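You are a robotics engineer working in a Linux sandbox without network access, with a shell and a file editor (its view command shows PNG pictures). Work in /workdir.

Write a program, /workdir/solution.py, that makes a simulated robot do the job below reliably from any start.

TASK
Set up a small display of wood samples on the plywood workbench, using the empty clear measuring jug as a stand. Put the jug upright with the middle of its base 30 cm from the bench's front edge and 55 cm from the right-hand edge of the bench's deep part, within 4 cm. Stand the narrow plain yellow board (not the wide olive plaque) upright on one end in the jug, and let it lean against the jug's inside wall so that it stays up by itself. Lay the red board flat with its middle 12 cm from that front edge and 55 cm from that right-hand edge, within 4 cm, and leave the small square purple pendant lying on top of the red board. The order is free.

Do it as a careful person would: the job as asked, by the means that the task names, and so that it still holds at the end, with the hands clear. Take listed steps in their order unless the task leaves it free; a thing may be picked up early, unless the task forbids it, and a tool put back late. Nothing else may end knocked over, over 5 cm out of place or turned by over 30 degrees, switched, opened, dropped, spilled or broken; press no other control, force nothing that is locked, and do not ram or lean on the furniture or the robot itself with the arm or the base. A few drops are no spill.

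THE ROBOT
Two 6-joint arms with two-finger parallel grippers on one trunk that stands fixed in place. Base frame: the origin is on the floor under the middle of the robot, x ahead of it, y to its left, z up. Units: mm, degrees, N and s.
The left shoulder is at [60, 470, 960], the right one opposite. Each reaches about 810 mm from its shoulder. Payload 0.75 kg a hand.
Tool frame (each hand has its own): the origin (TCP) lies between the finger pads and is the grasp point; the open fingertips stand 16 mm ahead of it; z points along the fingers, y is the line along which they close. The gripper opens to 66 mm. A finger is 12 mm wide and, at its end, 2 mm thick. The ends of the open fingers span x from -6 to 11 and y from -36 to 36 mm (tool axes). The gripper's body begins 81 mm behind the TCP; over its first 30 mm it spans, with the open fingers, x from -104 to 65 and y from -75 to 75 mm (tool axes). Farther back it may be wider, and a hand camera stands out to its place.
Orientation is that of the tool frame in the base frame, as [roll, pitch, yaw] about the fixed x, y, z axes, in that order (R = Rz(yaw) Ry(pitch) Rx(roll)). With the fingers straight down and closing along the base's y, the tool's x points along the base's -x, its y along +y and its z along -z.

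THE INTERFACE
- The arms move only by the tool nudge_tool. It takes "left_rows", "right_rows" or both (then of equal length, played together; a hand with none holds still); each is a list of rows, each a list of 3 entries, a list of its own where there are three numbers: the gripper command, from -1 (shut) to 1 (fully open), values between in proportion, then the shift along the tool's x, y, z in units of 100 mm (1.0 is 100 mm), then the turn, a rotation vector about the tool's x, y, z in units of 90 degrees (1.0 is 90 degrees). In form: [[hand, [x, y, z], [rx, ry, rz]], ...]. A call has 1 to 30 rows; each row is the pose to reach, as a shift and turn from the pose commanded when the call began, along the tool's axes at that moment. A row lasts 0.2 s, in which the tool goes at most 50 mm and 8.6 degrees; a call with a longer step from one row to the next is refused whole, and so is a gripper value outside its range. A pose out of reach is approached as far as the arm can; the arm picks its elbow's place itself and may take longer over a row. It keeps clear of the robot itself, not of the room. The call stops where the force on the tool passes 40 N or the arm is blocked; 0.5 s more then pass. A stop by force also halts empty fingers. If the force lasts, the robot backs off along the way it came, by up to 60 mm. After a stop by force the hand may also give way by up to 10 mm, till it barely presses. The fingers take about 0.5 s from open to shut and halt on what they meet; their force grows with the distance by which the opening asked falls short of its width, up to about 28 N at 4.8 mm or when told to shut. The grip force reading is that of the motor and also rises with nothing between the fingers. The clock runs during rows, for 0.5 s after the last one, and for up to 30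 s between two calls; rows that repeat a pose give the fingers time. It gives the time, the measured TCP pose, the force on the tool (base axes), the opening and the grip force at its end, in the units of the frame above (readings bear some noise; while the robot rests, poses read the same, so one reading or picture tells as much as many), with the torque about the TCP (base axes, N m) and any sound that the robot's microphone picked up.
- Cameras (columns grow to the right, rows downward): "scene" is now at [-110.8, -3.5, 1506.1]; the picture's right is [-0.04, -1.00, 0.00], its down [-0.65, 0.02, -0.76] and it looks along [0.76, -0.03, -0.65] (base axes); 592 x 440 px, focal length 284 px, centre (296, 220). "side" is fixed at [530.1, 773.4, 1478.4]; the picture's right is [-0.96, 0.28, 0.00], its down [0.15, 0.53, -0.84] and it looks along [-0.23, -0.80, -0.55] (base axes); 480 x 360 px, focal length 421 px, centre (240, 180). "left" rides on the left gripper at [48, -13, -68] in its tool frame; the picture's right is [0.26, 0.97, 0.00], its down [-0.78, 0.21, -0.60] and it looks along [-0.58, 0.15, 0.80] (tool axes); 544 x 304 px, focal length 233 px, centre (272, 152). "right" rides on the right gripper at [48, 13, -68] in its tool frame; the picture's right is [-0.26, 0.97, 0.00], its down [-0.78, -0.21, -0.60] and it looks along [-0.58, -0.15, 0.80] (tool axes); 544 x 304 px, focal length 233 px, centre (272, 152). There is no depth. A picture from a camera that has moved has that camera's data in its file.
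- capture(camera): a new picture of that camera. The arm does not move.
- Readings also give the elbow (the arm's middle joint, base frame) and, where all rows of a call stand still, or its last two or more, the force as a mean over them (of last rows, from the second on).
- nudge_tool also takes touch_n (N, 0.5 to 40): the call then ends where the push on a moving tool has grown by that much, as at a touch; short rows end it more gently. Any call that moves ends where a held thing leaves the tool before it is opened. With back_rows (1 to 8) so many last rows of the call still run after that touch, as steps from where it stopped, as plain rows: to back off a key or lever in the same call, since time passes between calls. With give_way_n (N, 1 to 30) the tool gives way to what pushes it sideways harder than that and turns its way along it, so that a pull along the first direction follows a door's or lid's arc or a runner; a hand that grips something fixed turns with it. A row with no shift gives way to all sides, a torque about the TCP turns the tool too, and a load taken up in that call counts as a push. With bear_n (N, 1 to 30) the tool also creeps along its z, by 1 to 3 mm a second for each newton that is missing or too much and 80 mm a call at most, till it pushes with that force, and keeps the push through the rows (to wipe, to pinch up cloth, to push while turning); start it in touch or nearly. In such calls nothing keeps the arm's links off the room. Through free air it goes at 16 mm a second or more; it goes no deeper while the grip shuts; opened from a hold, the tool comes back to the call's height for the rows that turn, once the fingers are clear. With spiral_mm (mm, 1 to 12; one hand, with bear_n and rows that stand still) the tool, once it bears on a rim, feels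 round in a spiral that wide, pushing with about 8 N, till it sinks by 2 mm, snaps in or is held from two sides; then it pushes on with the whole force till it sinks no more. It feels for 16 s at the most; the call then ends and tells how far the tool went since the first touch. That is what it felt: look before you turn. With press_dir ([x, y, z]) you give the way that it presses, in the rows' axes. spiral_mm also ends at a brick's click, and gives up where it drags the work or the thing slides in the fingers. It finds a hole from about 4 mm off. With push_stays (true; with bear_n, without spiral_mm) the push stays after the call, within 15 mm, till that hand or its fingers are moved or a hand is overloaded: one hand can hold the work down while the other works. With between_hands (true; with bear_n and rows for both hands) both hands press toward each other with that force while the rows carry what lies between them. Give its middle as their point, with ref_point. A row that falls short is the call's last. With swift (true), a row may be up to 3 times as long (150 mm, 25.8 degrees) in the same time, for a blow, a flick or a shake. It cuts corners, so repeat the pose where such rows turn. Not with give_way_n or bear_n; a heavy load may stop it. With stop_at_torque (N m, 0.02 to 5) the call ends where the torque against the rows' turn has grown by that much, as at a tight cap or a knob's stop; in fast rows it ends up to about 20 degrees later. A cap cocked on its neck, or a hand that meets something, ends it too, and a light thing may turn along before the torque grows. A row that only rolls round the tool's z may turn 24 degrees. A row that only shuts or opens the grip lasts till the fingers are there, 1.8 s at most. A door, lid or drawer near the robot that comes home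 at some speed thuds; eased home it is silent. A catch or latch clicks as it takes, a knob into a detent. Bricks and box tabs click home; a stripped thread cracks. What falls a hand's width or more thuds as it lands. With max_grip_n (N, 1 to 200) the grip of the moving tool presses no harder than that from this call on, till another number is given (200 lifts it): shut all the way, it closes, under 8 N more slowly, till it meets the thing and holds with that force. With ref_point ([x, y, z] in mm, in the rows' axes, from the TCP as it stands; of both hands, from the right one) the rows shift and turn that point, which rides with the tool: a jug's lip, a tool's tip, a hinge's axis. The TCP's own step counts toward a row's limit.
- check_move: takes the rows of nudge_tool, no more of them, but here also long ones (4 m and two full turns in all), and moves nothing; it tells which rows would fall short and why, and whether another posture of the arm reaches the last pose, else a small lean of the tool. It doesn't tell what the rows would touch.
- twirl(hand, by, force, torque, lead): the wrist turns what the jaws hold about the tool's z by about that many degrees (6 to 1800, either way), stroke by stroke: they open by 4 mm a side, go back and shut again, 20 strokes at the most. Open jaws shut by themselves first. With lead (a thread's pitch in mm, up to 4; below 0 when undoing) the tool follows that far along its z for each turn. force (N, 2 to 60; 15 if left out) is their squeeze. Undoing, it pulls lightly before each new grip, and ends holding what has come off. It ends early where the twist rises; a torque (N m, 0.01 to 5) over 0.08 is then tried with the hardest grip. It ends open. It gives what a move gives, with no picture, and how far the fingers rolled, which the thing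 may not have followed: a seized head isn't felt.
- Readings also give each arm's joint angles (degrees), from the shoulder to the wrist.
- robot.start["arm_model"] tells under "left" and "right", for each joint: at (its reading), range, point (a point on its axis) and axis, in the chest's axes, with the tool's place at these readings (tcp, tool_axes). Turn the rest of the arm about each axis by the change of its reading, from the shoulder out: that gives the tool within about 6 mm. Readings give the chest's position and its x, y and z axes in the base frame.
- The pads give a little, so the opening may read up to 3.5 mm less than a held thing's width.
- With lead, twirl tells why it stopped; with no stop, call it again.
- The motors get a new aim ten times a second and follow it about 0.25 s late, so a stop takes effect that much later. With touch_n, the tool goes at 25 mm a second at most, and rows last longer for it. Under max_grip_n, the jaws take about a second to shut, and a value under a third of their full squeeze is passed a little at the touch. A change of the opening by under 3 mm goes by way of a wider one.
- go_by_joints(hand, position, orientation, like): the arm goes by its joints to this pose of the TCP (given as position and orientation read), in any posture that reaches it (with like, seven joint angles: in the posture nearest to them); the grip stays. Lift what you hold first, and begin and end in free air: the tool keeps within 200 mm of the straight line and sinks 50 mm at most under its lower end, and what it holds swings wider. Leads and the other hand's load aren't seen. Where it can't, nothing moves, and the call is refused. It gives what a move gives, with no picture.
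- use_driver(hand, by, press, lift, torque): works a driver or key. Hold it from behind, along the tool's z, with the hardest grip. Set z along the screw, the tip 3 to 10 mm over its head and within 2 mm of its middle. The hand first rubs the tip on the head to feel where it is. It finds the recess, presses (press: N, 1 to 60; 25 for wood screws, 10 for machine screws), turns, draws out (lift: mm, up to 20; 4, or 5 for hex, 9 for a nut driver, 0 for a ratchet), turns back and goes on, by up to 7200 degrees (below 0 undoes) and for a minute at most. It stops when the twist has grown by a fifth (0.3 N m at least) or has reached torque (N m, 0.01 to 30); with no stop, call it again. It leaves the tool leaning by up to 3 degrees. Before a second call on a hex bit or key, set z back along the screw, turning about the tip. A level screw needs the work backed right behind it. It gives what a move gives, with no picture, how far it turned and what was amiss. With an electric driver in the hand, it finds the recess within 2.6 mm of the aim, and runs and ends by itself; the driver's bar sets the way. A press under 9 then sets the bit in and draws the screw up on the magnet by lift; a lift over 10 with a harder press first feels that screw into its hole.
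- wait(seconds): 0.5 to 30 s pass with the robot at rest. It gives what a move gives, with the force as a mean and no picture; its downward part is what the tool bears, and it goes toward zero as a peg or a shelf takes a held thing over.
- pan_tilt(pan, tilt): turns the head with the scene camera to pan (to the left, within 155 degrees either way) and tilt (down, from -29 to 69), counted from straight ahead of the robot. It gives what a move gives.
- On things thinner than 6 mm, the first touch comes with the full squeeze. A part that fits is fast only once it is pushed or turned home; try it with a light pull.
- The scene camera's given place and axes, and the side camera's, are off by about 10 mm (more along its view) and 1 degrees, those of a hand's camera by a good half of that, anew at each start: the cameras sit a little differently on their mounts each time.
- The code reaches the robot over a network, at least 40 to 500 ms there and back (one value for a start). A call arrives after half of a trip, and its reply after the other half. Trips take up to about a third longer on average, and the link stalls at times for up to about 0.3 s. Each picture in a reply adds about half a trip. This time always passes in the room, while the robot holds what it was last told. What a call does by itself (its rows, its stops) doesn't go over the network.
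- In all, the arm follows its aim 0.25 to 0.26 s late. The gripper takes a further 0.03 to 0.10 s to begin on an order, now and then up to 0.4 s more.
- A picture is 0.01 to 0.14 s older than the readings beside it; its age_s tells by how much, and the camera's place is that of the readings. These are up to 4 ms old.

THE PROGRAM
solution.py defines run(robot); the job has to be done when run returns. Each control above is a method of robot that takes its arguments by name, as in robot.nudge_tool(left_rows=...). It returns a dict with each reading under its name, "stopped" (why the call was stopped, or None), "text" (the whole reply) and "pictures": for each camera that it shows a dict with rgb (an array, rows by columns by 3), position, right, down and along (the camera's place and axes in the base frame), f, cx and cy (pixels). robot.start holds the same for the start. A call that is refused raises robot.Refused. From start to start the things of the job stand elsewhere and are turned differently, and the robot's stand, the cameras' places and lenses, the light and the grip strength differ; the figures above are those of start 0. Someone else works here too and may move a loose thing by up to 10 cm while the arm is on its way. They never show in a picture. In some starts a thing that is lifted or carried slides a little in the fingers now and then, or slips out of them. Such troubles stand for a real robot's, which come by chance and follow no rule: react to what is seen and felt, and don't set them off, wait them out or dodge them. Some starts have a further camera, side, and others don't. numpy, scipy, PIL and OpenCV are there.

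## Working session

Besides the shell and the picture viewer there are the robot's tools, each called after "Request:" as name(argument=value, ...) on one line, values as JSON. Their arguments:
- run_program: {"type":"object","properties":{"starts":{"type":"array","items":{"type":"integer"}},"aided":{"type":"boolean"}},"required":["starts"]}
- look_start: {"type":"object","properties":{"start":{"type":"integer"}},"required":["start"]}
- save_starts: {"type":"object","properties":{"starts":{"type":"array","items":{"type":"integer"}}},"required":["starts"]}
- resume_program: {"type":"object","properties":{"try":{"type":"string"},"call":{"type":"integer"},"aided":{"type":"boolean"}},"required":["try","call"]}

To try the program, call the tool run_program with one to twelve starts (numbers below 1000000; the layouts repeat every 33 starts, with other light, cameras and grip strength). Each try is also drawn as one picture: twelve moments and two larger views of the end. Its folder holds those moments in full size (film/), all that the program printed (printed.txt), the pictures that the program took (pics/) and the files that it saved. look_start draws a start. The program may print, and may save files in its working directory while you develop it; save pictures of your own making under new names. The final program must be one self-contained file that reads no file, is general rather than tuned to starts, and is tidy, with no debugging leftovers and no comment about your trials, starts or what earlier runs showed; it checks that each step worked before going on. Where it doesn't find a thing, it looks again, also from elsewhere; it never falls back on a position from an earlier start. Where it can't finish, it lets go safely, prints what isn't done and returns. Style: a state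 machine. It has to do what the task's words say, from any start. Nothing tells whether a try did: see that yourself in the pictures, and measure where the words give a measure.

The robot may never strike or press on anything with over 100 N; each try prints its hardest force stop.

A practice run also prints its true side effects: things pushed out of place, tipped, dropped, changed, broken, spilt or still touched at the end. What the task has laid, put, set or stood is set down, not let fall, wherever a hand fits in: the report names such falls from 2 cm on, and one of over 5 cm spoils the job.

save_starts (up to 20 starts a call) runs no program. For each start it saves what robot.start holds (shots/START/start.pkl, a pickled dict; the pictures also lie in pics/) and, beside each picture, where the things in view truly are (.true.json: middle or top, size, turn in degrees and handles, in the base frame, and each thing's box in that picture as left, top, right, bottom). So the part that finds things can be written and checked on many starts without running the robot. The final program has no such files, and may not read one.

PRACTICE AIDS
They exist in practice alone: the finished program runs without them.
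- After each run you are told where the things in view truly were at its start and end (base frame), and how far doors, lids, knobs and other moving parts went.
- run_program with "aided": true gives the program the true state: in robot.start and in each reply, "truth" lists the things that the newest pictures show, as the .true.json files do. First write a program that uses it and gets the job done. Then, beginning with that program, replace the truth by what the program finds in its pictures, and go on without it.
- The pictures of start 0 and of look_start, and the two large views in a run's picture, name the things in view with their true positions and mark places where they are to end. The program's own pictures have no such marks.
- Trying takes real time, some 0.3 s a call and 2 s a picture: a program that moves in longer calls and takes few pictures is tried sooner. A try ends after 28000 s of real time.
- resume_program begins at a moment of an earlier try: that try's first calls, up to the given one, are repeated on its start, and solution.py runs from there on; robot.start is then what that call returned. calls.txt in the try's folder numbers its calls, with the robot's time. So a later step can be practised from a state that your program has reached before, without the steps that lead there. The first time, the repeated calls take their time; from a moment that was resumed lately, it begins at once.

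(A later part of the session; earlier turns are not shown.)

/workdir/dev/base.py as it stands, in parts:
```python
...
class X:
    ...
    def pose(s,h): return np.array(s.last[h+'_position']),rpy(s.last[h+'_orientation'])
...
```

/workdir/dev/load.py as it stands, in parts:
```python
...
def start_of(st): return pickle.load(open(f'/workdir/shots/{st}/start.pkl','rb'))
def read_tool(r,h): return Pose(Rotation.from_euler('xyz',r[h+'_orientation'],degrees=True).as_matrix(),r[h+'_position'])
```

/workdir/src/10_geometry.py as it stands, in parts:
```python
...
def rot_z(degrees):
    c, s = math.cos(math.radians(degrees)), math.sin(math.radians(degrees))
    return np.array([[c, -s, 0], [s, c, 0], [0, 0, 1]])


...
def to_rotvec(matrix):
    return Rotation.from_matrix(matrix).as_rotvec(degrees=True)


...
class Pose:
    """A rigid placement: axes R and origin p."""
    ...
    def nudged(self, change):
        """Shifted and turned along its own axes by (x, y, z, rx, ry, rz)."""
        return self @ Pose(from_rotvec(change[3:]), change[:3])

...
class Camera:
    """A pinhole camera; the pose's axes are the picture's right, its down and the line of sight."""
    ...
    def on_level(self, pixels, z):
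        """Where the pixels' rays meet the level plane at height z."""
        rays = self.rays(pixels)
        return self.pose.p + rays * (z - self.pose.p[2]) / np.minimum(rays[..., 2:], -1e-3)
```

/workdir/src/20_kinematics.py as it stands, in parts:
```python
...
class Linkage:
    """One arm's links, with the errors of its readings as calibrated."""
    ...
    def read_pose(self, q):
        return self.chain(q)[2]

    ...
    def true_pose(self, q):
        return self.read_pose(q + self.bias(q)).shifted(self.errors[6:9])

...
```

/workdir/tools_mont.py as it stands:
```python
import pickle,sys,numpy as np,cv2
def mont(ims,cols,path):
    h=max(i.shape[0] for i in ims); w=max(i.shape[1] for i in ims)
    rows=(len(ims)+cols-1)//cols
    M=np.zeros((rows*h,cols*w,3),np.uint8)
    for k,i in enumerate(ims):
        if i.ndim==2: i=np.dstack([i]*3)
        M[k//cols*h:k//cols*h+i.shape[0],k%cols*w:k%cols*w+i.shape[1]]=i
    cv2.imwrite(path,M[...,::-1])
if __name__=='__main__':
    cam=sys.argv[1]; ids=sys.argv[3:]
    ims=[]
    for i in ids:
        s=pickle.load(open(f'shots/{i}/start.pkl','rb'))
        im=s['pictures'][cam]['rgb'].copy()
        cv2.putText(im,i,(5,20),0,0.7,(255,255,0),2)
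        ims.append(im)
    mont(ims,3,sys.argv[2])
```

```bash
cd /workdir; cat src/30_cameras.py src/40_calibration.py; cat dev/load.py dev/m.py dev/an6.py
```

```text
# ---------------------------------------------------------------- cameras and pictures

# Outline of a finger as its hand's camera sees it (tool axes, fingers 66 mm apart): a point of the back's edge,
# the tip's outer corner and two inner ones, a point of the pad's edge.
FINGER_OUTLINE = np.array([[15.6, 47.55, -15], [9.1, 34.92, 16], [9.1, 32.68, 16], [-0.5, 32.68, 16], [-11.5, 35.66, -15]])
FULL_OPENING = 66.0


def stated_pose(picture):
    axes = np.array([picture["right"], picture["down"], picture["along"]], float).T
    return Pose(Rotation.from_matrix(axes).as_matrix(), picture["position"])


def find_edges(image, pixels, normals, reach):
    """Along each normal, the place of the image's steepest rise within reach, and that rise per pixel."""
    steps = np.arange(-reach - 1, reach + 1.01, 0.5)
    profile = sample(image, pixels[:, None] + steps[None, :, None] * normals[:, None])
    rise = profile[:, 2:] - profile[:, :-2]
    rows, peak = np.arange(len(pixels)), rise[:, 1:-1].argmax(1) + 1
    before, top, after = rise[rows, peak - 1], rise[rows, peak], rise[rows, peak + 1]
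    fine = np.clip(0.5 * (before - after) / np.minimum(before - 2 * top + after, -1e-9), -1, 1)
    return pixels + normals * (steps[peak + 1] + 0.5 * fine)[:, None], top


class Eye:
    """One camera of the robot, with the error of its mount as calibrated."""

    def __init__(self, picture, links=None, tool=None):
        self.f, self.centre = picture["f"], np.array([picture["cx"], picture["cy"]]) - 0.5
        self.links = links
        self.mount = tool.inv() @ stated_pose(picture) if links else None
        self.errors = np.zeros(6)
        self.spread = np.array([4, 4, 6, 0.5, 0.5, 0.5] if links else [8, 8, 14, 0.8, 0.8, 0.8], float)
        self.finger_edges = None

    def in_tool(self):
        return Camera(self.mount.nudged(self.errors), self.f, self.centre)

    def finger_points(self):
        """Pixels along the outline of the open fingertips, and its outward normals."""
        camera, pixels, normals = self.in_tool(), [], []
        for side in (1, -1):
            corner = camera.project(FINGER_OUTLINE * [1, side, 1])
            for a, b, shares in ((0, 1, np.linspace(0.05, 0.95, 14)), (2, 3, np.linspace(0.15, 0.85, 6)),
                                 (3, 4, np.linspace(0.05, 0.95, 14))):
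                along = corner[b] - corner[a]
                normal = unit(np.array([along[1], -along[0]]))
                normal *= np.sign(normal @ (corner[a] - corner[[0, 1, 3, 4]].mean(0)))
                pixels.append(corner[a] + shares[:, None] * along)
                normals.append(np.tile(normal, (len(shares), 1)))
        return np.vstack(pixels), np.vstack(normals)

    def finger_misfit(self):
        found, normals, good = self.finger_edges
        return ((self.finger_points()[0] - found) * normals).sum(1)[good]

    def fit_mount(self, images):
        """Find the mount's error from the dark, open fingers in pictures of the bright bench."""
        red = blur(np.median([image[..., 0] for image in images], axis=0).astype(np.float32), 0.7)
        coarse = blur(np.minimum(red, 110), 2)
        shifts = np.mgrid[-44:45:2, -44:45:2].reshape(2, -1).T[:, None]
        tries = []
        for ahead in range(-15, 16, 5):
            self.errors = np.array([0, 0, ahead, 0, 0, 0.0])
            pixels, normals = self.finger_points()
            contrast = (sample(coarse, pixels + 4 * normals + shifts) - sample(coarse, pixels - 4 * normals + shifts)).mean(1)
            tries.append((contrast.max(), pixels + shifts[contrast.argmax()], normals))
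        _, pixels, normals = max(tries, key=lambda entry: entry[0])
        self.finger_edges = pixels, normals, np.ones(len(pixels), bool)

        def misfit(errors):
            self.errors = errors
            return np.r_[self.finger_misfit(), 0.5 * errors / self.spread]

        for reach in (8, 4, 3, None):
            self.errors = least_squares(misfit, self.errors, loss="cauchy", f_scale=(reach or 3) / 6).x
            if reach:
                pixels, normals = self.finger_points()
                found, rise = find_edges(red, pixels, normals, reach)
                self.finger_edges = found, normals, rise > 6
        return (np.abs(self.finger_misfit()) < 0.8).sum() > 0.6 * len(pixels)


class View:
    """A picture, with what is needed to tell where it was taken from."""

    def __init__(self, picture, eye, q=None, opening=FULL_OPENING):
        self.rgb = np.asarray(picture["rgb"])[..., :3]
        self.eye, self.q, self.opening = eye, q, opening
        self.stated = stated_pose(picture)
        self.size = np.array(self.rgb.shape[1::-1])
        self.smooth = blur(self.rgb.astype(np.float32), 0.7) + 2
        self.errors = np.zeros(6 if eye.links else 0)           # of this one reading of the joints
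        self.spread = np.full(len(self.errors), 0.08)
        self.cache = {}

    def camera(self):
        eye = self.eye
        pose = eye.links.true_pose(self.q + self.errors) @ eye.mount if eye.links else self.stated
        return Camera(pose.nudged(eye.errors), eye.f, eye.centre)

    def within(self, pixels, border=3):
        return ((pixels >= border) & (pixels < self.size - 1 - border)).all(-1)

# ---------------------------------------------------------------- calibration on the bench's grain

class Calibration:
    """Finds the errors of joints and camera mounts at which all pictures agree about the bench top's grain."""

    CELL = 1.5                          # mm a pixel in the plan views
    HEIGHT_SPREAD = 1.5

    def __init__(self, views, bench):
        self.views, self.bench = views, bench
        self.eyes = list({id(view.eye): view.eye for view in views}.values())
        self.arms = [eye.links for eye in self.eyes if eye.links]
        self.grid = bench.grid(self.CELL, inset=15, depth=640, length=1100)
        self.grain = [self.bare_wood(view) for view in views]

    @staticmethod
    def bare_wood(view):
        """The picture's log brightness and the mask of plain, not overexposed bench top."""
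        r, g, b = np.moveaxis(blur(view.smooth, 1.0), -1, 0)
        warm, pale, lit = np.log(r / g), np.log(g / b), (r > 70) & (g < 250)
        wood = lit & (r > 100) & (r > b)
        lit &= (np.abs(warm - np.median(warm[wood])) < 0.13) & (np.abs(pale - np.median(pale[wood])) < 0.2)
        lit = cv2.morphologyEx(lit.astype(np.uint8), cv2.MORPH_CLOSE, np.ones((7, 7)))
        return np.log(view.rgb.mean(2, dtype=np.float32) + 3), cv2.erode(lit, np.ones((7, 7)), borderValue=0)

    def plan_view(self, index, sigma):
        """The grain seen from above at one scale, its mask, and the mm that a pixel covers."""
        camera, (grey, mask) = self.views[index].camera(), self.grain[index]
        pixels = camera.project(self.grid).astype(np.float32)
        coarseness = ((self.grid - camera.pose.p) ** 2).sum(-1) / (camera.pose.p[2] - self.bench.z) / camera.f
        grey = cv2.remap(grey, pixels, None, cv2.INTER_LINEAR)
        mask = cv2.remap(mask, pixels, None, cv2.INTER_NEAREST) * (coarseness < 3.2 * sigma) * (camera.depth(self.grid) > 20)
        mask = mask.astype(np.float32)
        fine, wide = (blur(grey * mask, s) / (blur(mask, s) + 1e-4) for s in (sigma, 3.5 * sigma))
        return (fine - wide) * mask, mask, coarseness

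    def match(self, sigma, half, reach, with_head):
        """Patches found in two pictures: both pictures' numbers and pixels, and each match's weight matrix."""
        used = [i for i, view in enumerate(self.views) if with_head or view.eye.links]
        plans = {i: self.plan_view(i, sigma) for i in used}
        cover = {i: cv2.blur(plans[i][1], (2 * half + 1,) * 2) for i in used}
        cameras = {i: self.views[i].camera() for i in used}
        padded = {i: np.pad(plans[i][0], reach) for i in used}
        origin, axes = self.grid[0, 0], np.array([self.grid[1, 0], self.grid[0, 1]]) - self.grid[0, 0]
        matches = []
        for row in range(half, self.grid.shape[0] - half, int(1.3 * half)):
            for column in range(half, self.grid.shape[1] - half, int(1.3 * half)):
                whole = [i for i in used if cover[i][row, column] > 0.92]
                if not whole:
                    continue
                first = min(whole, key=lambda i: plans[i][2][row, column])
                patch = plans[first][0][row - half:row + half + 1, column - half:column + half + 1]
                for other in used:
                    if other == first or cover[other][row, column] < 0.75:
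                        continue
                    area = padded[other][row - half:row + half + 2 * reach + 1, column - half:column + half + 2 * reach + 1]
                    found = self.peak(cv2.matchTemplate(area, patch, cv2.TM_CCOEFF_NORMED))
                    if found:
                        there = origin + (np.array([row, column]) + found[0] - reach) @ axes
                        matches.append((first, other, cameras[first].project(self.grid[row, column]),
                                        cameras[other].project(there), found[1] @ axes[:, :2] / self.CELL ** 2))
        return [np.array(column) for column in zip(*matches)]

    @staticmethod
    def peak(scores):
        """A clear peak's place and how sharply it is fixed along its two main directions."""
        i, j = np.unravel_index(scores.argmax(), scores.shape)
        top = scores[i, j]
        if top < 0.6 or not (0 < i < len(scores) - 1 and 0 < j < len(scores) - 1):
            return None
        near = scores[i - 1:i + 2, j - 1:j + 2]
        slope = np.array([near[2, 1] - near[0, 1], near[1, 2] - near[1, 0]]) / 2
        mixed = (near[0, 2] + near[2, 0] - near[0, 0] - near[2, 2]) / 4
        curve = np.array([[2 * top - near[0, 1] - near[2, 1], mixed], [mixed, 2 * top - near[1, 0] - near[1, 2]]])
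        values, vectors = np.linalg.eigh(curve)
        if values[0] < 1e-3:
            return None
        sharpness = np.minimum(np.sqrt(4 * values / (1.05 - top)), 3.0)
        return np.array([i, j]) + np.clip(np.linalg.solve(curve, slope), -1, 1), sharpness[:, None] * vectors.T

    def disagreement(self, matches):
        """Each match's weighted gap on the bench, and its slopes by each camera's shift and turn and by the height."""
        gap, by_height = np.zeros((2, len(matches[0]), 3))
        by_pose = np.zeros((len(gap), 3, len(self.views), 6))
        for index, view in enumerate(self.views):
            camera = view.camera()
            for numbers, pixels, sign in ((matches[0], matches[2], 1), (matches[1], matches[3], -1)):
                mine = numbers == index
                ray = camera.on_level(pixels[mine], self.bench.z) - camera.pose.p
                slant = ray / ray[:, 2:]
                by_shift = np.eye(3) - slant[:, :, None] * UP
                by_turn = np.radians(np.cross(ray[:, None], by_shift))
                gap[mine] += sign * (camera.pose.p + ray)
                by_height[mine] += sign * slant
                by_pose[mine, :, index] = sign * np.concatenate([by_shift, by_turn], -1)
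        weight = matches[4]
        return (np.einsum("nij,nj->ni", weight, gap[:, :2]),
                (weight @ by_pose[:, :2].reshape(len(gap), 2, -1)).reshape(2 * len(gap), -1),
                np.einsum("nij,nj->ni", weight, by_height[:, :2]).ravel())

    def adjust(self, matches, tolerances):
        """Reweighted Gauss-Newton steps on all errors, one for each tolerance."""
        parts = self.arms + self.eyes + self.views
        spread = np.concatenate([part.spread for part in parts] + [[self.HEIGHT_SPREAD]])
        ends = np.cumsum([len(part.errors) for part in parts])

        def assume(x):
            for part, errors in zip(parts, np.split(x, ends)):
                part.errors = errors
            self.bench.z = BENCH_HEIGHT + x[-1]
            return ([view.camera().pose for view in self.views],
                    np.concatenate([np.clip(eye.finger_misfit(), -2, 2) / 0.7 for eye in self.eyes if eye.links]))

        def small_move(before, after):
            turn = after.R @ before.R.T
            return np.r_[after.p - before.p, np.degrees([turn[2, 1], turn[0, 2], turn[1, 0]])]

        x = np.concatenate([part.errors for part in parts] + [[self.bench.z - BENCH_HEIGHT]])
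        poses, fingers = assume(x)
        trials = [assume(x + 0.01 * step) for step in np.eye(len(x))]
        pose_slope = np.array([np.concatenate(list(map(small_move, poses, trial[0]))) for trial in trials]).T / 0.01
        finger_slope = np.array([trial[1] - fingers for trial in trials]).T / 0.01
        for tolerance in tolerances:
            fingers = assume(x)[1]
            gap, by_pose, by_height = self.disagreement(matches)
            slope = by_pose @ pose_slope
            slope[:, -1] = by_height
            weighted = slope.T * np.repeat(1 / (1 + (gap ** 2).sum(1) / tolerance ** 2), 2)
            x = x - np.linalg.solve(weighted @ slope + finger_slope.T @ finger_slope + np.diag(spread ** -2.0),
                                    weighted @ gap.ravel() + finger_slope.T @ fingers + x / spread ** 2)
        assume(x)

    def run(self):
        """Calibrate, coarsely first; tell whether each hand's pictures now agree with the others."""
        rough = self.match(1.6, 20, 32, with_head=False)
        if not rough:
            return False
        self.adjust(rough, (20, 14, 10, 7, 5, 4, 3, 2, 2, 2))
        coarse = self.match(2.4, 26, 26, with_head=True)
        if not coarse:
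            return False
        self.adjust(coarse, (12, 8, 5, 3, 2, 2))
        in_head = np.array([not view.eye.links for view in self.views])
        of_head = in_head[coarse[0]] | in_head[coarse[1]]
        fine = self.match(1.0, 16, 6, with_head=False)
        if not fine:
            return False
        matches = [np.concatenate([a, b[of_head]]) for a, b in zip(fine, coarse)]
        self.adjust(matches, (3, 2, 1, 1, 1))
        good = np.linalg.norm(self.disagreement(matches)[0], axis=1) < 1.0
        counts = [(good & ((matches[0] == i) | (matches[1] == i))).sum() for i in range(len(self.views))]
        self.counts, self.good, self.matches = counts, good, matches
        return all(sum(n >= 15 for n, view in zip(counts, self.views) if view.eye is eye) >= 4
                   for eye in self.eyes if eye.links)
import glob,pickle,json,sys,time
sys.path.insert(0,'/workdir')
from tools_mont import mont
for f in sorted(glob.glob('/workdir/src/[0-9]*.py')): exec(compile(open(f).read(),f,'exec'))
np.set_printoptions(precision=2,suppress=True,linewidth=200)
def true_of(st):
    T={}
    for f in glob.glob(f'/workdir/shots/{st}/pics/*.true.json'):
        for t in json.load(open(f))['things']: T[t['name'].split()[0]]=t
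    return T
def start_of(st): return pickle.load(open(f'/workdir/shots/{st}/start.pkl','rb'))
def read_tool(r,h): return Pose(Rotation.from_euler('xyz',r[h+'_orientation'],degrees=True).as_matrix(),r[h+'_position'])
import sys,cv2,numpy as np
sys.path.insert(0,'/workdir')
from tools_mont import mont
# usage: m.py out cols scale files...
out,cols,sc=sys.argv[1],int(sys.argv[2]),float(sys.argv[3])
ims=[]
for f in sys.argv[4:]:
    im=cv2.imread(f)[...,::-1]
    im=cv2.resize(im,None,fx=sc,fy=sc,interpolation=cv2.INTER_CUBIC if sc>1 else cv2.INTER_AREA).copy()
    cv2.putText(im,f.split('/')[-1][:-4],(3,14),0,0.5,(255,255,0),1)
    ims.append(im)
mont(ims,cols,out)
exec(open('dev/load.py').read())
class B0:
    def __init__(s,T): w=T['workbench']; s.o=np.array([w['top'][0]-360,w['top'][1]-647.5]); s.z=s.stated_z=900.
    def grid(s,c,inset,depth,length):
        X,Y=np.meshgrid(np.arange(inset,depth,c),np.arange(inset,length,c),indexing='ij'); return np.dstack([X+s.o[0],Y+s.o[1],X*0+s.z])
for st in (0,1,11):
    S=start_of(st); T=true_of(st); L=pickle.load(open(f'runs/003_start{st}/log.pkl','rb'))
    eyes={'scene':Eye(S['pictures']['scene'])}; views=[]
    for h in ('left','right'):
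        lk=Linkage(S['arm_model'][h],np.array([0,0,960.])); eyes[h]=Eye(S['pictures'][h],lk,read_tool(S,h))
        if st==0: print(lk.upper,lk.fore,lk.hand,lk.crook,lk.shoulder,eyes[h].mount.p,np.array(S['chest position']))
    last=None
    for tag,r in L:
        if isinstance(tag,str) and tag.startswith('cap'):
            c=tag.split()[1]; views.append(View(r['pictures'][c],eyes[c],None if c=='scene' else np.array(last[c+'_joint angles'])[JOINTS]))
        elif 'left_position' in r: last=r
    t=time.time()
    for h in ('left','right'): print(eyes[h].fit_mount([v.rgb for v in views if v.eye is eyes[h]]),eyes[h].errors)
    b=B0(T); C=Calibration(views,b); print(st,C.run(),time.time()-t,np.array(C.counts),C.good.mean(),b.z,np.median(abs(C.disagreement(C.matches)[0]),axis=0))
    for h in ('left','right'): print('  ',h,eyes[h].links.errors,eyes[h].errors)
    print('   scene',eyes['scene'].errors)
    pickle.dump((views,b.z),open(f'dev/views{st}.pkl','wb'))
    print('   slack',np.array([v.errors for v in views if v.eye.links]).std(0))
```

```bash
cd /workdir; cat dev/base.py dev/kin.py; ls dev; cat dev/e2.py
```

```text
import numpy as np, pickle
from scipy.spatial.transform import Rotation as Rot
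def rpy(o): return Rot.from_euler('xyz',o,degrees=True).as_matrix()
def torpy(R): return [float(v) for v in Rot.from_matrix(R).as_euler('xyz',degrees=True)]
def Rz(a): return Rot.from_euler('z',a,degrees=True).as_matrix()
def Ry(a): return Rot.from_euler('y',a,degrees=True).as_matrix()
def Rx(a): return Rot.from_euler('x',a,degrees=True).as_matrix()
DOWN=np.diag([-1.,1,-1])
class X:
    def __init__(s,robot):
        s.r=robot; s.last=robot.start; s.log=[]; s.grip={'left':1.,'right':1.}
    def pose(s,h): return np.array(s.last[h+'_position']),rpy(s.last[h+'_orientation'])
    def keep(s,tag,r):
        s.log.append((tag,r)); 
        if 'left_position' in r: s.last=r
        return r
    def rel(s,h,dp,dR=np.eye(3),step=40,astep=8,hold=0,**kw):
        rv=Rot.from_matrix(dR).as_rotvec(degrees=True)
        n=int(max(1,np.ceil(np.linalg.norm(dp)/step),np.ceil(np.linalg.norm(rv)/astep)))
        rows=[[s.grip[h],list(map(float,np.array(dp)*k/n/100)),list(map(float,rv*k/n/90))] for k in range(1,n+1)]
        rows+= [rows[-1]]*hold
        return s.keep('nudge',s.r.nudge_tool(**{h+'_rows':rows},**kw))
    def goto(s,h,p,R,**kw):
        p0,R0=s.pose(h)
        r=s.rel(h,R0.T@(np.array(p)-p0),R0.T@R,**kw)
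        p1,R1=s.pose(h)
        print('goto',h,np.round(p,1),'err',np.round(p1-p,1),np.round(Rot.from_matrix(R1@R.T).as_rotvec(degrees=True),1),r['stopped'],r[h+'_force'],r[h+'_joint angles'],list(r.get('pictures',{})),'t',r['time'])
        return r
    def cap(s,c,tag=''): return s.keep('cap '+c+' '+tag,s.r.capture(camera=c))
    def save(s): pickle.dump(s.log,open('log.pkl','wb'))
def truth(r):
    return {t['name'].split()[0]:t for t in r['truth']}
SH={'left':np.array([60,470,960.]),'right':np.array([60,-470,960.])}
SG={'left':-1,'right':1}
LIM=np.array([[-175,175],[-104,70],[2,178],[-175,175],[-105,126],[-175,175.]])
def fk(h,q):
    s=SG[h]; R1=Rz(s*q[0]); e=SH[h]+R1@Ry(q[1])@[60,0,300]; R3=R1@Ry(q[1]+q[2]); w=e+R3[:,2]*300
    R=R3@Rz(s*q[3])@Ry(q[4])@Rz(s*q[5]); return w+200*R[:,2],R
def ik(h,p,R,flip=False):
    s=SG[h]; w=np.array(p)-200*R[:,2]-SH[h]; a1=np.degrees(np.arctan2(w[1],w[0])); r=np.hypot(w[0],w[1]); d=np.hypot(r,w[2])
    L=np.hypot(60,300); o=np.degrees(np.arctan2(60,300))
    if d>L+300-.5: return None
    b=np.degrees(np.arccos((d*d-L*L-300**2)/(2*L*300))); g=np.degrees(np.arccos((d*d+L*L-300**2)/(2*L*d)))
    q2=np.degrees(np.arctan2(r,w[2]))-g-o; q3=b+o
    W=(Rz(a1)@Ry(q2+q3)).T@R
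    a4,q5,a6=Rot.from_matrix(W).as_euler('ZYZ',degrees=True)
    if flip: a4,q5,a6=(a4+360)%360-180,-q5,(a6+360)%360-180
    return np.array([s*a1,q2,q3,s*a4,q5,s*a6])
def q_of(r,h): return np.array(r[h+'_joint angles'])[[0,1,3,4,5,6]]
def ok(q,m=5): return q is not None and (q>LIM[:,0]+m).all() and (q<LIM[:,1]-m).all()
an1.py
an10.py
an11.py
an2.py
an3.py
an4.py
an5.py
an6.py
an7.py
an8.py
an9.py
base.py
data3.pkl
data4.pkl
e1.py
e2.py
err.pkl
fing.py
jugviews.pkl
kin.py
load.py
m.py
map.py
views0.pkl
views1.pkl
views11.pkl
vis.py
z.py
def run(robot):
    x=X(robot); rng=np.random.default_rng(1)
    T=truth(robot.start)
    cmd={}
    def jmove(h,q1):
        p0,R0=cmd[h]; q0=ik(h,p0,R0)
        n=2
        while True:
            P=[fk(h,q0+(q1-q0)*k/n) for k in range(n+1)]
            if all(np.linalg.norm(a[0]-b[0])<45 and np.degrees(Rot.from_matrix(a[1].T@b[1]).magnitude())<8 for a,b in zip(P,P[1:])): break
            n+=1
        P=P[1:]
        while P:
            part,P=P[:30],P[30:]; p0,R0=cmd[h]
            rows=[[1.,list(map(float,R0.T@(p-p0)/100)),list(map(float,Rot.from_matrix(R0.T@R).as_rotvec(degrees=True)/90))] for p,R in part]
            r=robot.nudge_tool(**{h+'_rows':rows}); cmd[h]=part[-1]
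            x.keep(('move',h,ik(h,*cmd[h])),r)
            if r['stopped']: print('STOP',r['text'])
    try:
        for h in ('right','left'):
            home=fk(h,np.array([0,-19,91,0,108,0.]))
            r=x.keep(('gbj',h,ik(h,*home)),robot.go_by_joints(hand=h,position=list(map(float,home[0])),orientation=torpy(home[1])))
            print(r['text'][:60], q_of(r,h)); cmd[h]=home
        for h in ('right','left'):
            n=0
            for it in range(3000):
                t=T[rng.choice(['red','yellow'])]; c=np.array(t['centre'])
                az=np.degrees(np.arctan2(*(c-SH[h])[1::-1]))
                tilt=rng.choice([0,0,rng.uniform(0,50)]); 
                R=Rz(az+rng.uniform(-30,30))@Ry(-tilt)@Rz(rng.uniform(-150,150) if tilt<15 else rng.uniform(-30,30))@DOWN
                d=R@np.array([-0.32,0,0.95]); cam=c-d*rng.uniform(220,320)
                p=cam-R@[48,0,-68]
                q=ik(h,p,R)
                if not ok(q,10) or q[2]<30 or p[2]<1060 or p[0]<230 or abs(q[3])>80: continue
                jmove(h,q); x.cap(h)
                x.keep(('wait',h,q),robot.wait(seconds=1.0))
                for k in range(3):
                    p0,R0=cmd[h]; jmove(h,ik(h,p0+rng.normal(0,3,3),R0))
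                n+=1
                if n>=14: break
            jmove(h,np.array([0,-19,91,0,108,0.]))
        for pan,tilt in ((0,48),(-20,45),(10,50)):
            x.keep('pt',robot.pan_tilt(pan=pan,tilt=tilt)); x.cap('scene')
    finally: x.save()
```

View /workdir/start0/pics/000_scene.png

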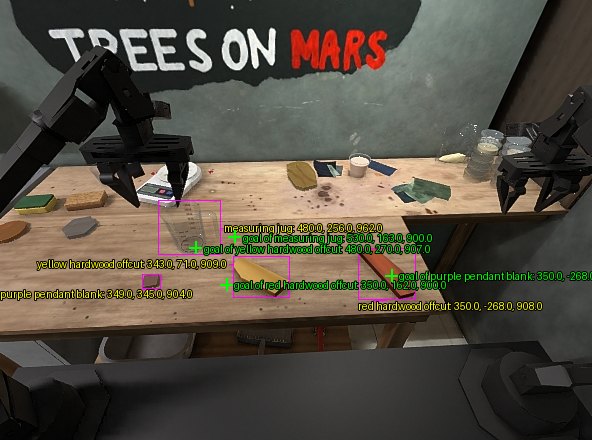

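```bash
cd /workdir; for f in an9 an10 an11; do echo "--- $f"; cat dev/$f.py; done; cat tools_list.py; python tools_list.py 2>&1 | head -30; cat shots/0/pics/000_scene.true.json | python -c "
import json,sys
d=json.load(sys.stdin)
for t in d['things']: print(t)
print([k for k in d])"
```

```text
--- an9
exec(open('dev/load.py').read())
def shape(kind,x):
    if kind=='red': return np.array([[-90,-30],[x[0],-30],[x[5],x[1]],[x[2],x[6]],[x[3],x[4]]],float)
    if kind=='yellow': return np.array([[-80,-28],[x[5],-28],[x[0],x[1]],[x[2],x[6]],[x[3],x[4]]],float)
    return x[0]*np.array([[1,0],[0,1],[-1,0],[0,-1.]])
X={'red':np.array([81.3,11,26,-70,18.,90,30]),'yellow':np.array([75.7,7.5,29,-70.5,22.5,80,28]),'purple':np.array([25.])}
HH={'red':16,'yellow':19,'purple':8}
def score(v,kind,mode):
    r,g,b=np.moveaxis(v.smooth,-1,0)
    if mode=='ratio':
        if kind=='red': return (r-g)/(r+g)
        if kind=='yellow': return (g-b)/(g+b)
    if kind=='purple': return -np.log(g)*.3
    w=np.median(v.smooth[(r>100)&(r>b)],0)
    if kind=='red': return (r/w[0]-g/w[1])/2
    return (g/w[1]-b/w[2])/2
def sil(poly,H,eye):
    k=len(poly); d=np.roll(poly,-1,0)-poly; nr=np.c_[d[:,1],-d[:,0]]; vis=((eye[:2]-poly)*nr).sum(1)>0
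    return np.array([(i,t,0 if vis[i] else H) for i in range(k) for t in np.linspace(.15,.85,max(3,int(np.linalg.norm(d[i])/5)))])
def pts(poly,S):
    i=S[:,0].astype(int); d=np.roll(poly,-1,0)-poly
    return np.c_[poly[i]+S[:,1:2]*d[i],S[:,2]],np.c_[d[i],np.zeros(len(i))]
V={st:pickle.load(open(f'dev/views{st}.pkl','rb')) for st in (0,1,11)}
for k,mode in (('red','ratio'),('red','lin'),('yellow','ratio'),('yellow','lin'),('purple','lin')):
    x=X[k].copy(); n=len(x); P={st:np.r_[true_of(st)[k]['centre'][:2],true_of(st)[k]['yaw']].astype(float) for st in V}; P0={s:p.copy() for s,p in P.items()}; bias=np.zeros(2)
    W=lambda st,p:Pose(rot_z(p[2]),[p[0],p[1],V[st][1]])
    for r in (8,5,3,2.5):
        obs=[]
        for st,(views,z) in V.items():
            for v in views:
                if not v.eye.links: continue
                c=v.camera(); w=W(st,P[st])
                if np.linalg.norm(w.p-c.pose.p)>450: continue
                S=sil(shape(k,x),HH[k],w.inv()(c.pose.p)); Q,D=pts(shape(k,x),S); U=c.project(w(Q)); t=c.project(w(Q+.01*D))-U; N=unit(np.c_[-t[:,1],t[:,0]])
                if ((U-U.mean(0))*N).sum()<0: N=-N
                free=cv2.erode((v.smooth[...,0]>62).astype(np.uint8),np.ones((9,9)))
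                O,g=find_edges(-score(v,k,mode),U,N,r); g=(g>.015)&v.within(O)&(sample(free,O)>0)
                if g.sum()>10: obs.append((st,c,S[g],O[g],N[g]))
        def res(z):
            PP={st:z[n+2+3*i:n+5+3*i] for i,st in enumerate(V)}
            return np.concatenate([((c.project(W(st,PP[st])(pts(shape(k,z[:n]),S)[0]))-O)*N).sum(1)+np.where(S[:,2]>0,z[n],z[n+1]) for st,c,S,O,N in obs])
        s=least_squares(res,np.r_[x,bias,np.concatenate(list(P.values()))],loss='cauchy',f_scale=r/6); z=s.x
        x=z[:n]; bias=z[n:n+2]; P={st:z[n+2+3*i:n+5+3*i] for i,st in enumerate(V)}
    print(k,mode,len(obs),x,'bias top,bottom',bias,'med',np.median(abs(s.fun)).round(2),[P[st]-P0[st] for st in V])
--- an10
exec(open('dev/load.py').read())
views,z=pickle.load(open('dev/views0.pkl','rb')); eye=[v.eye for v in views if v.eye.links and v.eye.links.sign<0][0]
L=pickle.load(open('runs/002_start0/log.pkl','rb')); J=[]
for tag,r in L:
    if tag.startswith('cap left') and (len(tag)<10 or 'jug' in tag): J.append(View(r['pictures']['left'],eye,np.array((last if 'jug' in tag else start_of(0))['left_joint angles'])[JOINTS]))
    elif 'left_position' in r: last=r
pickle.dump((J,z),open('dev/jugviews.pkl','wb'))
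a=np.radians(np.arange(0,360,5)); ring=lambda c,r,h:np.c_[c[0]+r*np.cos(a),c[1]+r*np.sin(a),0*a+z+h]
from scipy.optimize import minimize
R=[blur(np.log(v.smooth[...,0]),2.5)-np.log(v.smooth[...,0]) for v in J]
def sc(x,r,h): return np.mean([sample(Rr,v.camera().project(ring(x,r,h))).mean() for v,Rr in zip(J,R)])
for r0,h0 in ((27,1),(27,6),(33,6),(33,2)):
    best=max(((sc((x,y),r0,h0),x,y) for x in range(476,492,2) for y in range(262,278,2)))
    s=minimize(lambda x:-sc(x,x[2],x[3]),[best[1],best[2],r0,h0],method='Nelder-Mead',options=dict(initial_simplex=np.array([best[1],best[2],r0,h0])+np.r_[np.zeros((1,4)),np.eye(4)])); print(s.x,-s.fun)
c=s.x[:2]; ims=[]
for v in J[1:]:
    cam=v.camera(); k=3; im=cv2.resize(np.clip((v.rgb.astype(float)-60)*1.7,0,255).astype(np.uint8),None,fx=k,fy=k,interpolation=cv2.INTER_CUBIC)
    for r,h in ((50,125),(33,0)):
        for u in cam.project(ring(c,r,h))[::2]: cv2.circle(im,tuple(((u+.5)*k).astype(int)),1,(0,255,0),-1)
    ims.append(im[20*k:260*k,120*k:360*k])
mont(ims,2,'v/a.png')
--- an11
exec(open('dev/load.py').read())
from collections import defaultdict
D=defaultdict(list)
for st in range(20):
    S=start_of(st); T=true_of(st)
    for c in ('scene','left','right'):
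        I=blur(S['pictures'][c]['rgb'].astype(np.float32),.7)+2; r,g,b=np.moveaxis(I,-1,0)
        w=(r>100)&(r>b*1.1)&(g<245); a=np.log(r/g); bb=np.log(b/g); wa,wb,wg=np.median(a[w]),np.median(bb[w]),np.median(g[w])
        D[c!='scene','wood'].append([wa,wb,wg,np.std((a+bb)[w&(abs(a-wa)<.1)&(abs(bb-wb)<.2)])])
        for t in json.load(open(f'shots/{st}/pics/000_{c}.true.json'))['things']:
            k=t['name'].split()[0]
            if k in('red','yellow','purple') and 'box' in t:
                l,tp,rr,bt=t['box']
                if l<2 or tp<2 or rr>I.shape[1]-3: continue
                x,y=(l+rr)//2,(tp+bt)//2; s=np.s_[y-1:y+2,x-1:x+2]
                if g[s].mean()<45: continue
                D[c!='scene',k].append([a[s].mean()-wa,bb[s].mean()-wb,g[s].mean()/wg,r[s].mean()])
for k,v in sorted(D.items()): v=np.array(v); print(k,len(v),'min',v.min(0),'med',np.median(v,0),'max',v.max(0))
J,z=pickle.load(open('dev/jugviews.pkl','rb'))
A,H=np.meshgrid(np.radians(np.arange(-180,180,.5)),np.arange(125,0,-.5)); ims=[]
for v in (J[1],J[3],J[4]):
    R=38.3+H*11.7/125; P=np.dstack([480.3+R*np.cos(A),271.7+R*np.sin(A),z+H]); u=v.camera().project(P).astype(np.float32)
    im=cv2.remap(v.rgb,u,None,cv2.INTER_LINEAR); r,g,b=np.moveaxis(v.smooth,-1,0); red=np.log(r/g); red=red-blur(red,6)
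    ims+=[im,np.clip(cv2.remap(red,u,None,cv2.INTER_LINEAR)*1200+60,0,255).astype(np.uint8)]
mont(ims,2,'v/a.png')
import pickle,json,glob,os,sys
import numpy as np
for d in sorted(glob.glob('shots/*'),key=lambda x:int(x.split('/')[1])):
    s=pickle.load(open(d+'/start.pkl','rb'))
    th={}
    for f in glob.glob(d+'/pics/*.true.json'):
        for t in json.load(open(f))['things']: th[t['name']]=t
    print(d, list(s['pictures']), s['head pan, tilt'], s['left_position'], s['right_position'], 'f',s['pictures']['scene']['f'],s['pictures']['left']['f'], s['pictures']['scene']['position'])
    for n,t in sorted(th.items()):
        print('    ',n,t.get('centre',t.get('top')),t['size'],t['yaw'],t.get('tilt'),t.get('handles',''))
shots/0 ['scene', 'right', 'left', 'side'] [-2.1, 40.3] [285.2, 210.7, 1212.4] [300.5, -469.6, 1158.1] f 283.9 232.8 [-110.8   -3.5 1506.1]
     measuring jug [480.0, 256.0, 962.0] [148.0, 100.0, 125.0] -90.0 0 [[480.0, 188.0, 969.0]]
     purple pendant blank [349.0, 345.0, 904.0] [49.0, 49.0, 8.0] -126.0 0 
     red hardwood offcut [350.0, -268.0, 908.0] [180.0, 60.0, 16.0] -154.0 0 
     workbench [590.0, 263.0, 900.0] [1295.0, 720.0] -90.0 None 
     yellow hardwood offcut [343.0, 71.0, 909.0] [160.0, 56.0, 19.0] 56.0 0 
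shots/1 ['scene', 'right', 'left', 'side'] [-14.1, 44.6] [300.3, 470.5, 1158.3] [300.7, -470.6, 1158.3] f 234.9 232.8 [-117.4  -22.4 1499.1]
     blue six-sided coaster [565.0, 530.0, 905.0] [95.0, 83.0, 11.0] -75.0 0 
     measuring jug [480.0, 156.0, 962.0] [148.0, 100.0, 125.0] -90.0 0 [[480.0, 88.0, 969.0]]
     purple pendant blank [382.0, 263.0, 904.0] [49.0, 49.0, 8.0] 164.0 0 
     red hardwood offcut [566.0, -252.0, 908.0] [180.0, 60.0, 16.0] 47.0 0 
     round amber coaster [555.0, 735.0, 905.0] [92.0, 92.0, 11.0] -20.0 0 
     workbench [590.0, 163.0, 900.0] [1295.0, 720.0] -90.0 None 
     yellow hardwood offcut [350.0, -115.0, 909.0] [160.0, 56.0, 19.0] -179.0 0 
shots/2 ['scene', 'right', 'left', 'side'] [-8.7, 34.2] [300.5, 469.8, 1158.9] [300.3, -470.2, 1158.8] f 241.1 232.8 [-107.2  -15.2 1516.6]
     blue six-sided coaster [565.0, 530.0, 905.0] [95.0, 83.0, 11.0] -75.0 0 
     measuring jug [480.0, 156.0, 962.0] [148.0, 100.0, 125.0] -90.0 0 [[480.0, 88.0, 969.0]]
     purple pendant blank [401.0, 321.0, 904.0] [49.0, 49.0, 8.0] -100.0 0 
     red hardwood offcut [390.0, -259.0, 908.0] [180.0, 60.0, 16.0] -31.0 0 
     round amber coaster [555.0, 735.0, 905.0] [92.0, 92.0, 11.0] -20.0 0 
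     workbench [590.0, 163.0, 900.0] [1295.0, 720.0] -90.0 None 
     yellow hardwood offcut [584.0, -124.0, 909.0] [160.0, 56.0, 19.0] -12.0 0 
shots/3 ['scene', 'right', 'left', 'side'] [-9.4, 47.3] [300.5, 469.6, 1158.1] [301.6, -187.8, 1212.3] f 275.1 232.8 [-118.6  -14.6 1494.6]
     blue six-sided coaster [615.0, 480.0, 905.0] [95.0, 83.0, 11.0] -75.0 0 
     measuring jug [530.0, 106.0, 962.0] [148.0, 100.0, 125.0] -90.0 0 [[530.0, 38.0, 969.0]]
     purple pendant blank [406.0, 269.0, 904.0] [49.0, 49.0, 8.0] -109.0 0 
     red hardwood offcut [370.0, -364.0, 908.0] [180.0, 60.0, 16.0] 29.0 0 
     workbench [640.0, 112.0, 900.0] [1295.0, 720.0] -90.0 None 
     yellow hardwood offcut [483.0, -214.0, 909.0] [160.0, 56.0, 19.0] 0.0 0 
shots/4 ['scene', 'right', 'left', 'side'] [-9.4, 55.7] [300.3, 469.7, 1157.6] [300.6, -470.6, 1158.1] f 230.7 232.8 [-128.3  -13.  1482.2]
{'name': 'measuring jug', 'centre': [480.0, 256.0, 962.0], 'size': [148.0, 100.0, 125.0], 'yaw': -90.0, 'tilt': 0, 'foot_top_z': [900.0, 1025.0], 'handles': [[480.0, 188.0, 969.0]], 'box': [158, 200, 220, 254]}
{'name': 'workbench', 'top': [590.0, 263.0, 900.0], 'size': [1295.0, 720.0], 'yaw': -90.0}
{'name': 'yellow hardwood offcut', 'centre': [343.0, 71.0, 909.0], 'size': [160.0, 56.0, 19.0], 'yaw': 56.0, 'tilt': 0, 'foot_top_z': [900.0, 919.0], 'box': [233, 256, 289, 297]}
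{'name': 'red hardwood offcut', 'centre': [350.0, -268.0, 908.0], 'size': [180.0, 60.0, 16.0], 'yaw': -154.0, 'tilt': 0, 'foot_top_z': [900.0, 916.0], 'box': [358, 248, 415, 299]}
{'name': 'purple pendant blank', 'centre': [349.0, 345.0, 904.0], 'size': [49.0, 49.0, 8.0], 'yaw': -126.0, 'tilt': 0, 'foot_top_z': [900.0, 908.0], 'box': [142, 274, 160, 288]}
['time_s', 'things']
```

```bash
cd /workdir; python dev/m.py v/a.png 3 1.0 shots/{1,2,3,4,5,6,7,8,9}/pics/000_scene.png; ls runs/002_start0 runs/002_start0/pics | head -60
```

```text
runs/002_start0:
calls.txt
film
film.png
log.pkl
pics
printed.txt
solution.py

runs/002_start0/pics:
000_left.json
000_left.png
000_right.json
000_right.png
000_scene.json
000_scene.png
000_side.json
000_side.png
001_left.json
001_left.png
004_right.json
004_right.png
007_right.json
007_right.png
011_right.json
011_right.png
014_right.json
014_right.png
019_left.json
019_left.png
022_left.json
022_left.png
025_left.json
025_left.png
029_left.json
029_left.png
034_left.json
034_left.png
037_left.json
037_left.png
040_left.json
040_left.png
044_left.json
044_left.png
046_left.json
046_left.png
048_left.json
048_left.png
050_left.json
050_left.png
054_scene.json
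054_scene.png
```

View /workdir/v/a.png

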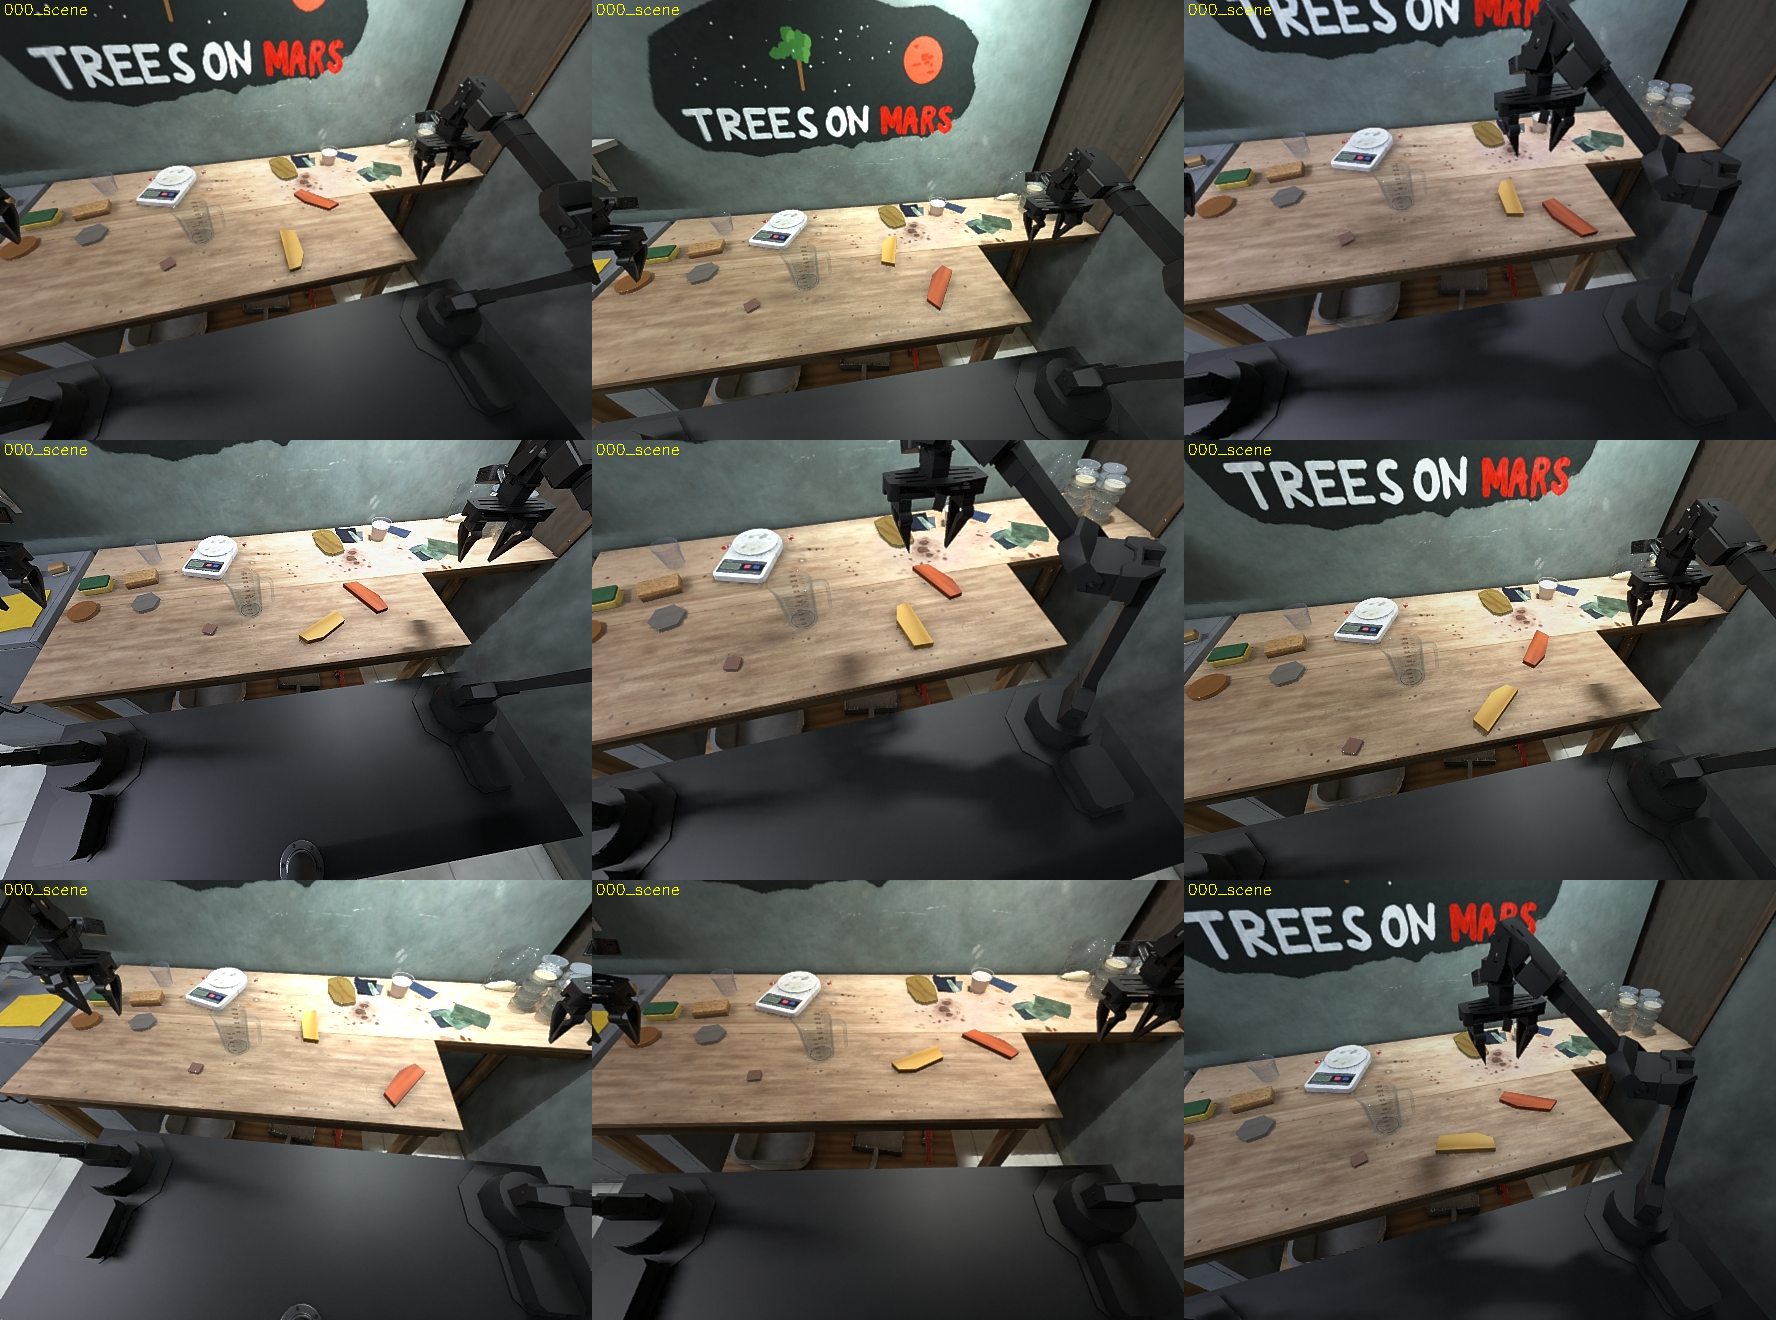

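```bash
cd /workdir; rm dev/data3.pkl dev/data4.pkl; cat > dev/design.py <<'EOF'
exec(open('dev/load.py').read())
S=start_of(0); h='right'; lk=Linkage(S['arm_model'][h],np.array([0,0,960.])); eye=Eye(S['pictures'][h],lk,read_tool(S,h))
rng=np.random.default_rng(0)
px=np.mgrid[20:540:25,10:200:20].reshape(2,-1).T.astype(float)
C=[]
while len(C)<1500:
    q=np.round(np.array([rng.uniform(10,60),rng.uniform(-40,50),rng.uniform(30,120),rng.uniform(-70,70),rng.uniform(25,115),rng.uniform(-155,155)])/5)*5
    T=lk.read_pose(q)
    if not 1110<T.p[2]<1200 or T.p[0]<250 or T.p[0]>560 or T.p[1]>80 or T.R[2,2]>-0.55: continue
    c=Camera(T@eye.mount,eye.f,eye.centre); P=c.on_level(px,900)
    good=(P[:,0]>295)&(P[:,0]<640)&(P[:,1]>-370)&(P[:,1]<300)&(np.linalg.norm(P-c.pose.p,axis=1)<480)
    if good.mean()<0.5: continue
    C.append((q,good.mean()))
sp=np.r_[lk.spread,[1.5,1.5,1.5,.5,.5,.5],[50,50,1.5,10]]
def J(q,cam):
    def f(x):
        lk.errors=x[:12]; T=lk.true_pose(q)
        if cam: T=(T@eye.mount).nudged(x[12:18])
        return Pose(rot_z(x[21]),x[18:21])@T
    T0=f(np.zeros(22)); return np.array([np.r_[(T:=f(.01*e)).p-T0.p,to_rotvec(T.R@T0.R.T)]/.01 for e in np.eye(22)]).T
W=np.diag(1/np.array([.7,.7,.7,.15,.15,.15]))
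I=[(lambda j:j.T@j*g)(W@J(q,1)) for q,g in C]
work=[np.array(q,float) for q in ([20,10,90,0,80,0],[40,50,40,0,90,120],[40,50,40,0,90,-120],[45,30,80,80,30,-80],[45,30,80,-80,30,80],[40,45,40,0,50,0])]
JW=[J(q,0) for q in work]
G=sum(JW[i][:3].T@JW[i][:3]*0 for i in range(1))
m=np.mean([j[:2] for j in JW],0)
G=sum((j[:2]-m).T@(j[:2]-m)+j[2:3].T@j[2:3]*2+j[3:5].T@j[3:5]*9 for j in JW)/len(JW)
P0=np.diag(sp**-2.)
for n in (6,8):
    sel=list(rng.choice(len(C),n))
    for it in range(3):
        for k in range(n):
            base=P0+sum(I[i] for j,i in enumerate(sel) if j!=k)
            sc=[np.trace(G@np.linalg.inv(base+Ii)) if i not in sel[:k]+sel[k+1:] else 9e9 for i,Ii in enumerate(I)]; sel[k]=int(np.argmin(sc))
    print(n,np.sqrt(min(sc)))
    for i in sorted(sel,key=lambda i:C[i][0][5]):
        q,g=C[i]; T=lk.read_pose(q); c=Camera(T@eye.mount,eye.f,eye.centre); print(q.astype(int).tolist(),round(g,2),T.p.round(),T.R[:,2],c.on_level(np.array([272,100.]),900).round())
EOF
python dev/design.py
```

```text
6 1.4738295492490776
[60, 20, 65, -50, 100, -150] 0.55 [ 408. -170. 1119.] [ 0.59 -0.48 -0.65] [ 485. -323.  900.]
[55, 30, 50, 0, 50, -120] 0.5 [ 433.   63. 1114.] [ 0.44  0.63 -0.64] [463. 296. 900.]
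[60, 40, 35, -55, 95, -95] 0.5 [ 472.  -83. 1114.] [ 0.74 -0.35 -0.57] [ 631. -116.  900.]
[20, 35, 40, 55, 110, 0] 0.51 [ 451. -164. 1128.] [-0.44  0.66 -0.61] [417. 121. 900.]
[50, -25, 110, 5, 60, 35] 0.5 [ 267. -199. 1120.] [ 0.31  0.49 -0.82] [480. -58. 900.]
[15, 35, 40, 45, 90, 150] 0.51 [ 552. -192. 1113.] [-0.01  0.73 -0.68] [475. -45. 900.]
8 1.3624044982073742
[60, 20, 65, -50, 100, -150] 0.55 [ 408. -170. 1119.] [ 0.59 -0.48 -0.65] [ 485. -323.  900.]
[30, 35, 35, 30, 90, -140] 0.5 [ 497. -102. 1112.] [ 0.01  0.58 -0.81] [397.  92. 900.]
[35, -20, 115, -20, 35, -100] 0.52 [ 415. -269. 1115.] [ 0.74  0.28 -0.61] [577. -94. 900.]
[60, 40, 35, -55, 95, -95] 0.5 [ 472.  -83. 1114.] [ 0.74 -0.35 -0.57] [ 631. -116.  900.]
[20, -5, 100, 55, 65, 20] 0.51 [ 392. -191. 1127.] [ 0.1   0.83 -0.55] [539.  41. 900.]
[20, 30, 50, 50, 95, 120] 0.58 [ 480. -155. 1113.] [-0.24  0.73 -0.65] [386. -38. 900.]
[55, 35, 35, -30, 90, 145] 0.57 [ 464.  -67. 1112.] [ 0.58 -0.04 -0.81] [ 579. -161.  900.]
[55, 40, 30, -15, 60, 150] 0.5 [ 482.   54. 1131.] [ 0.62  0.49 -0.62] [641. 111. 900.]
```

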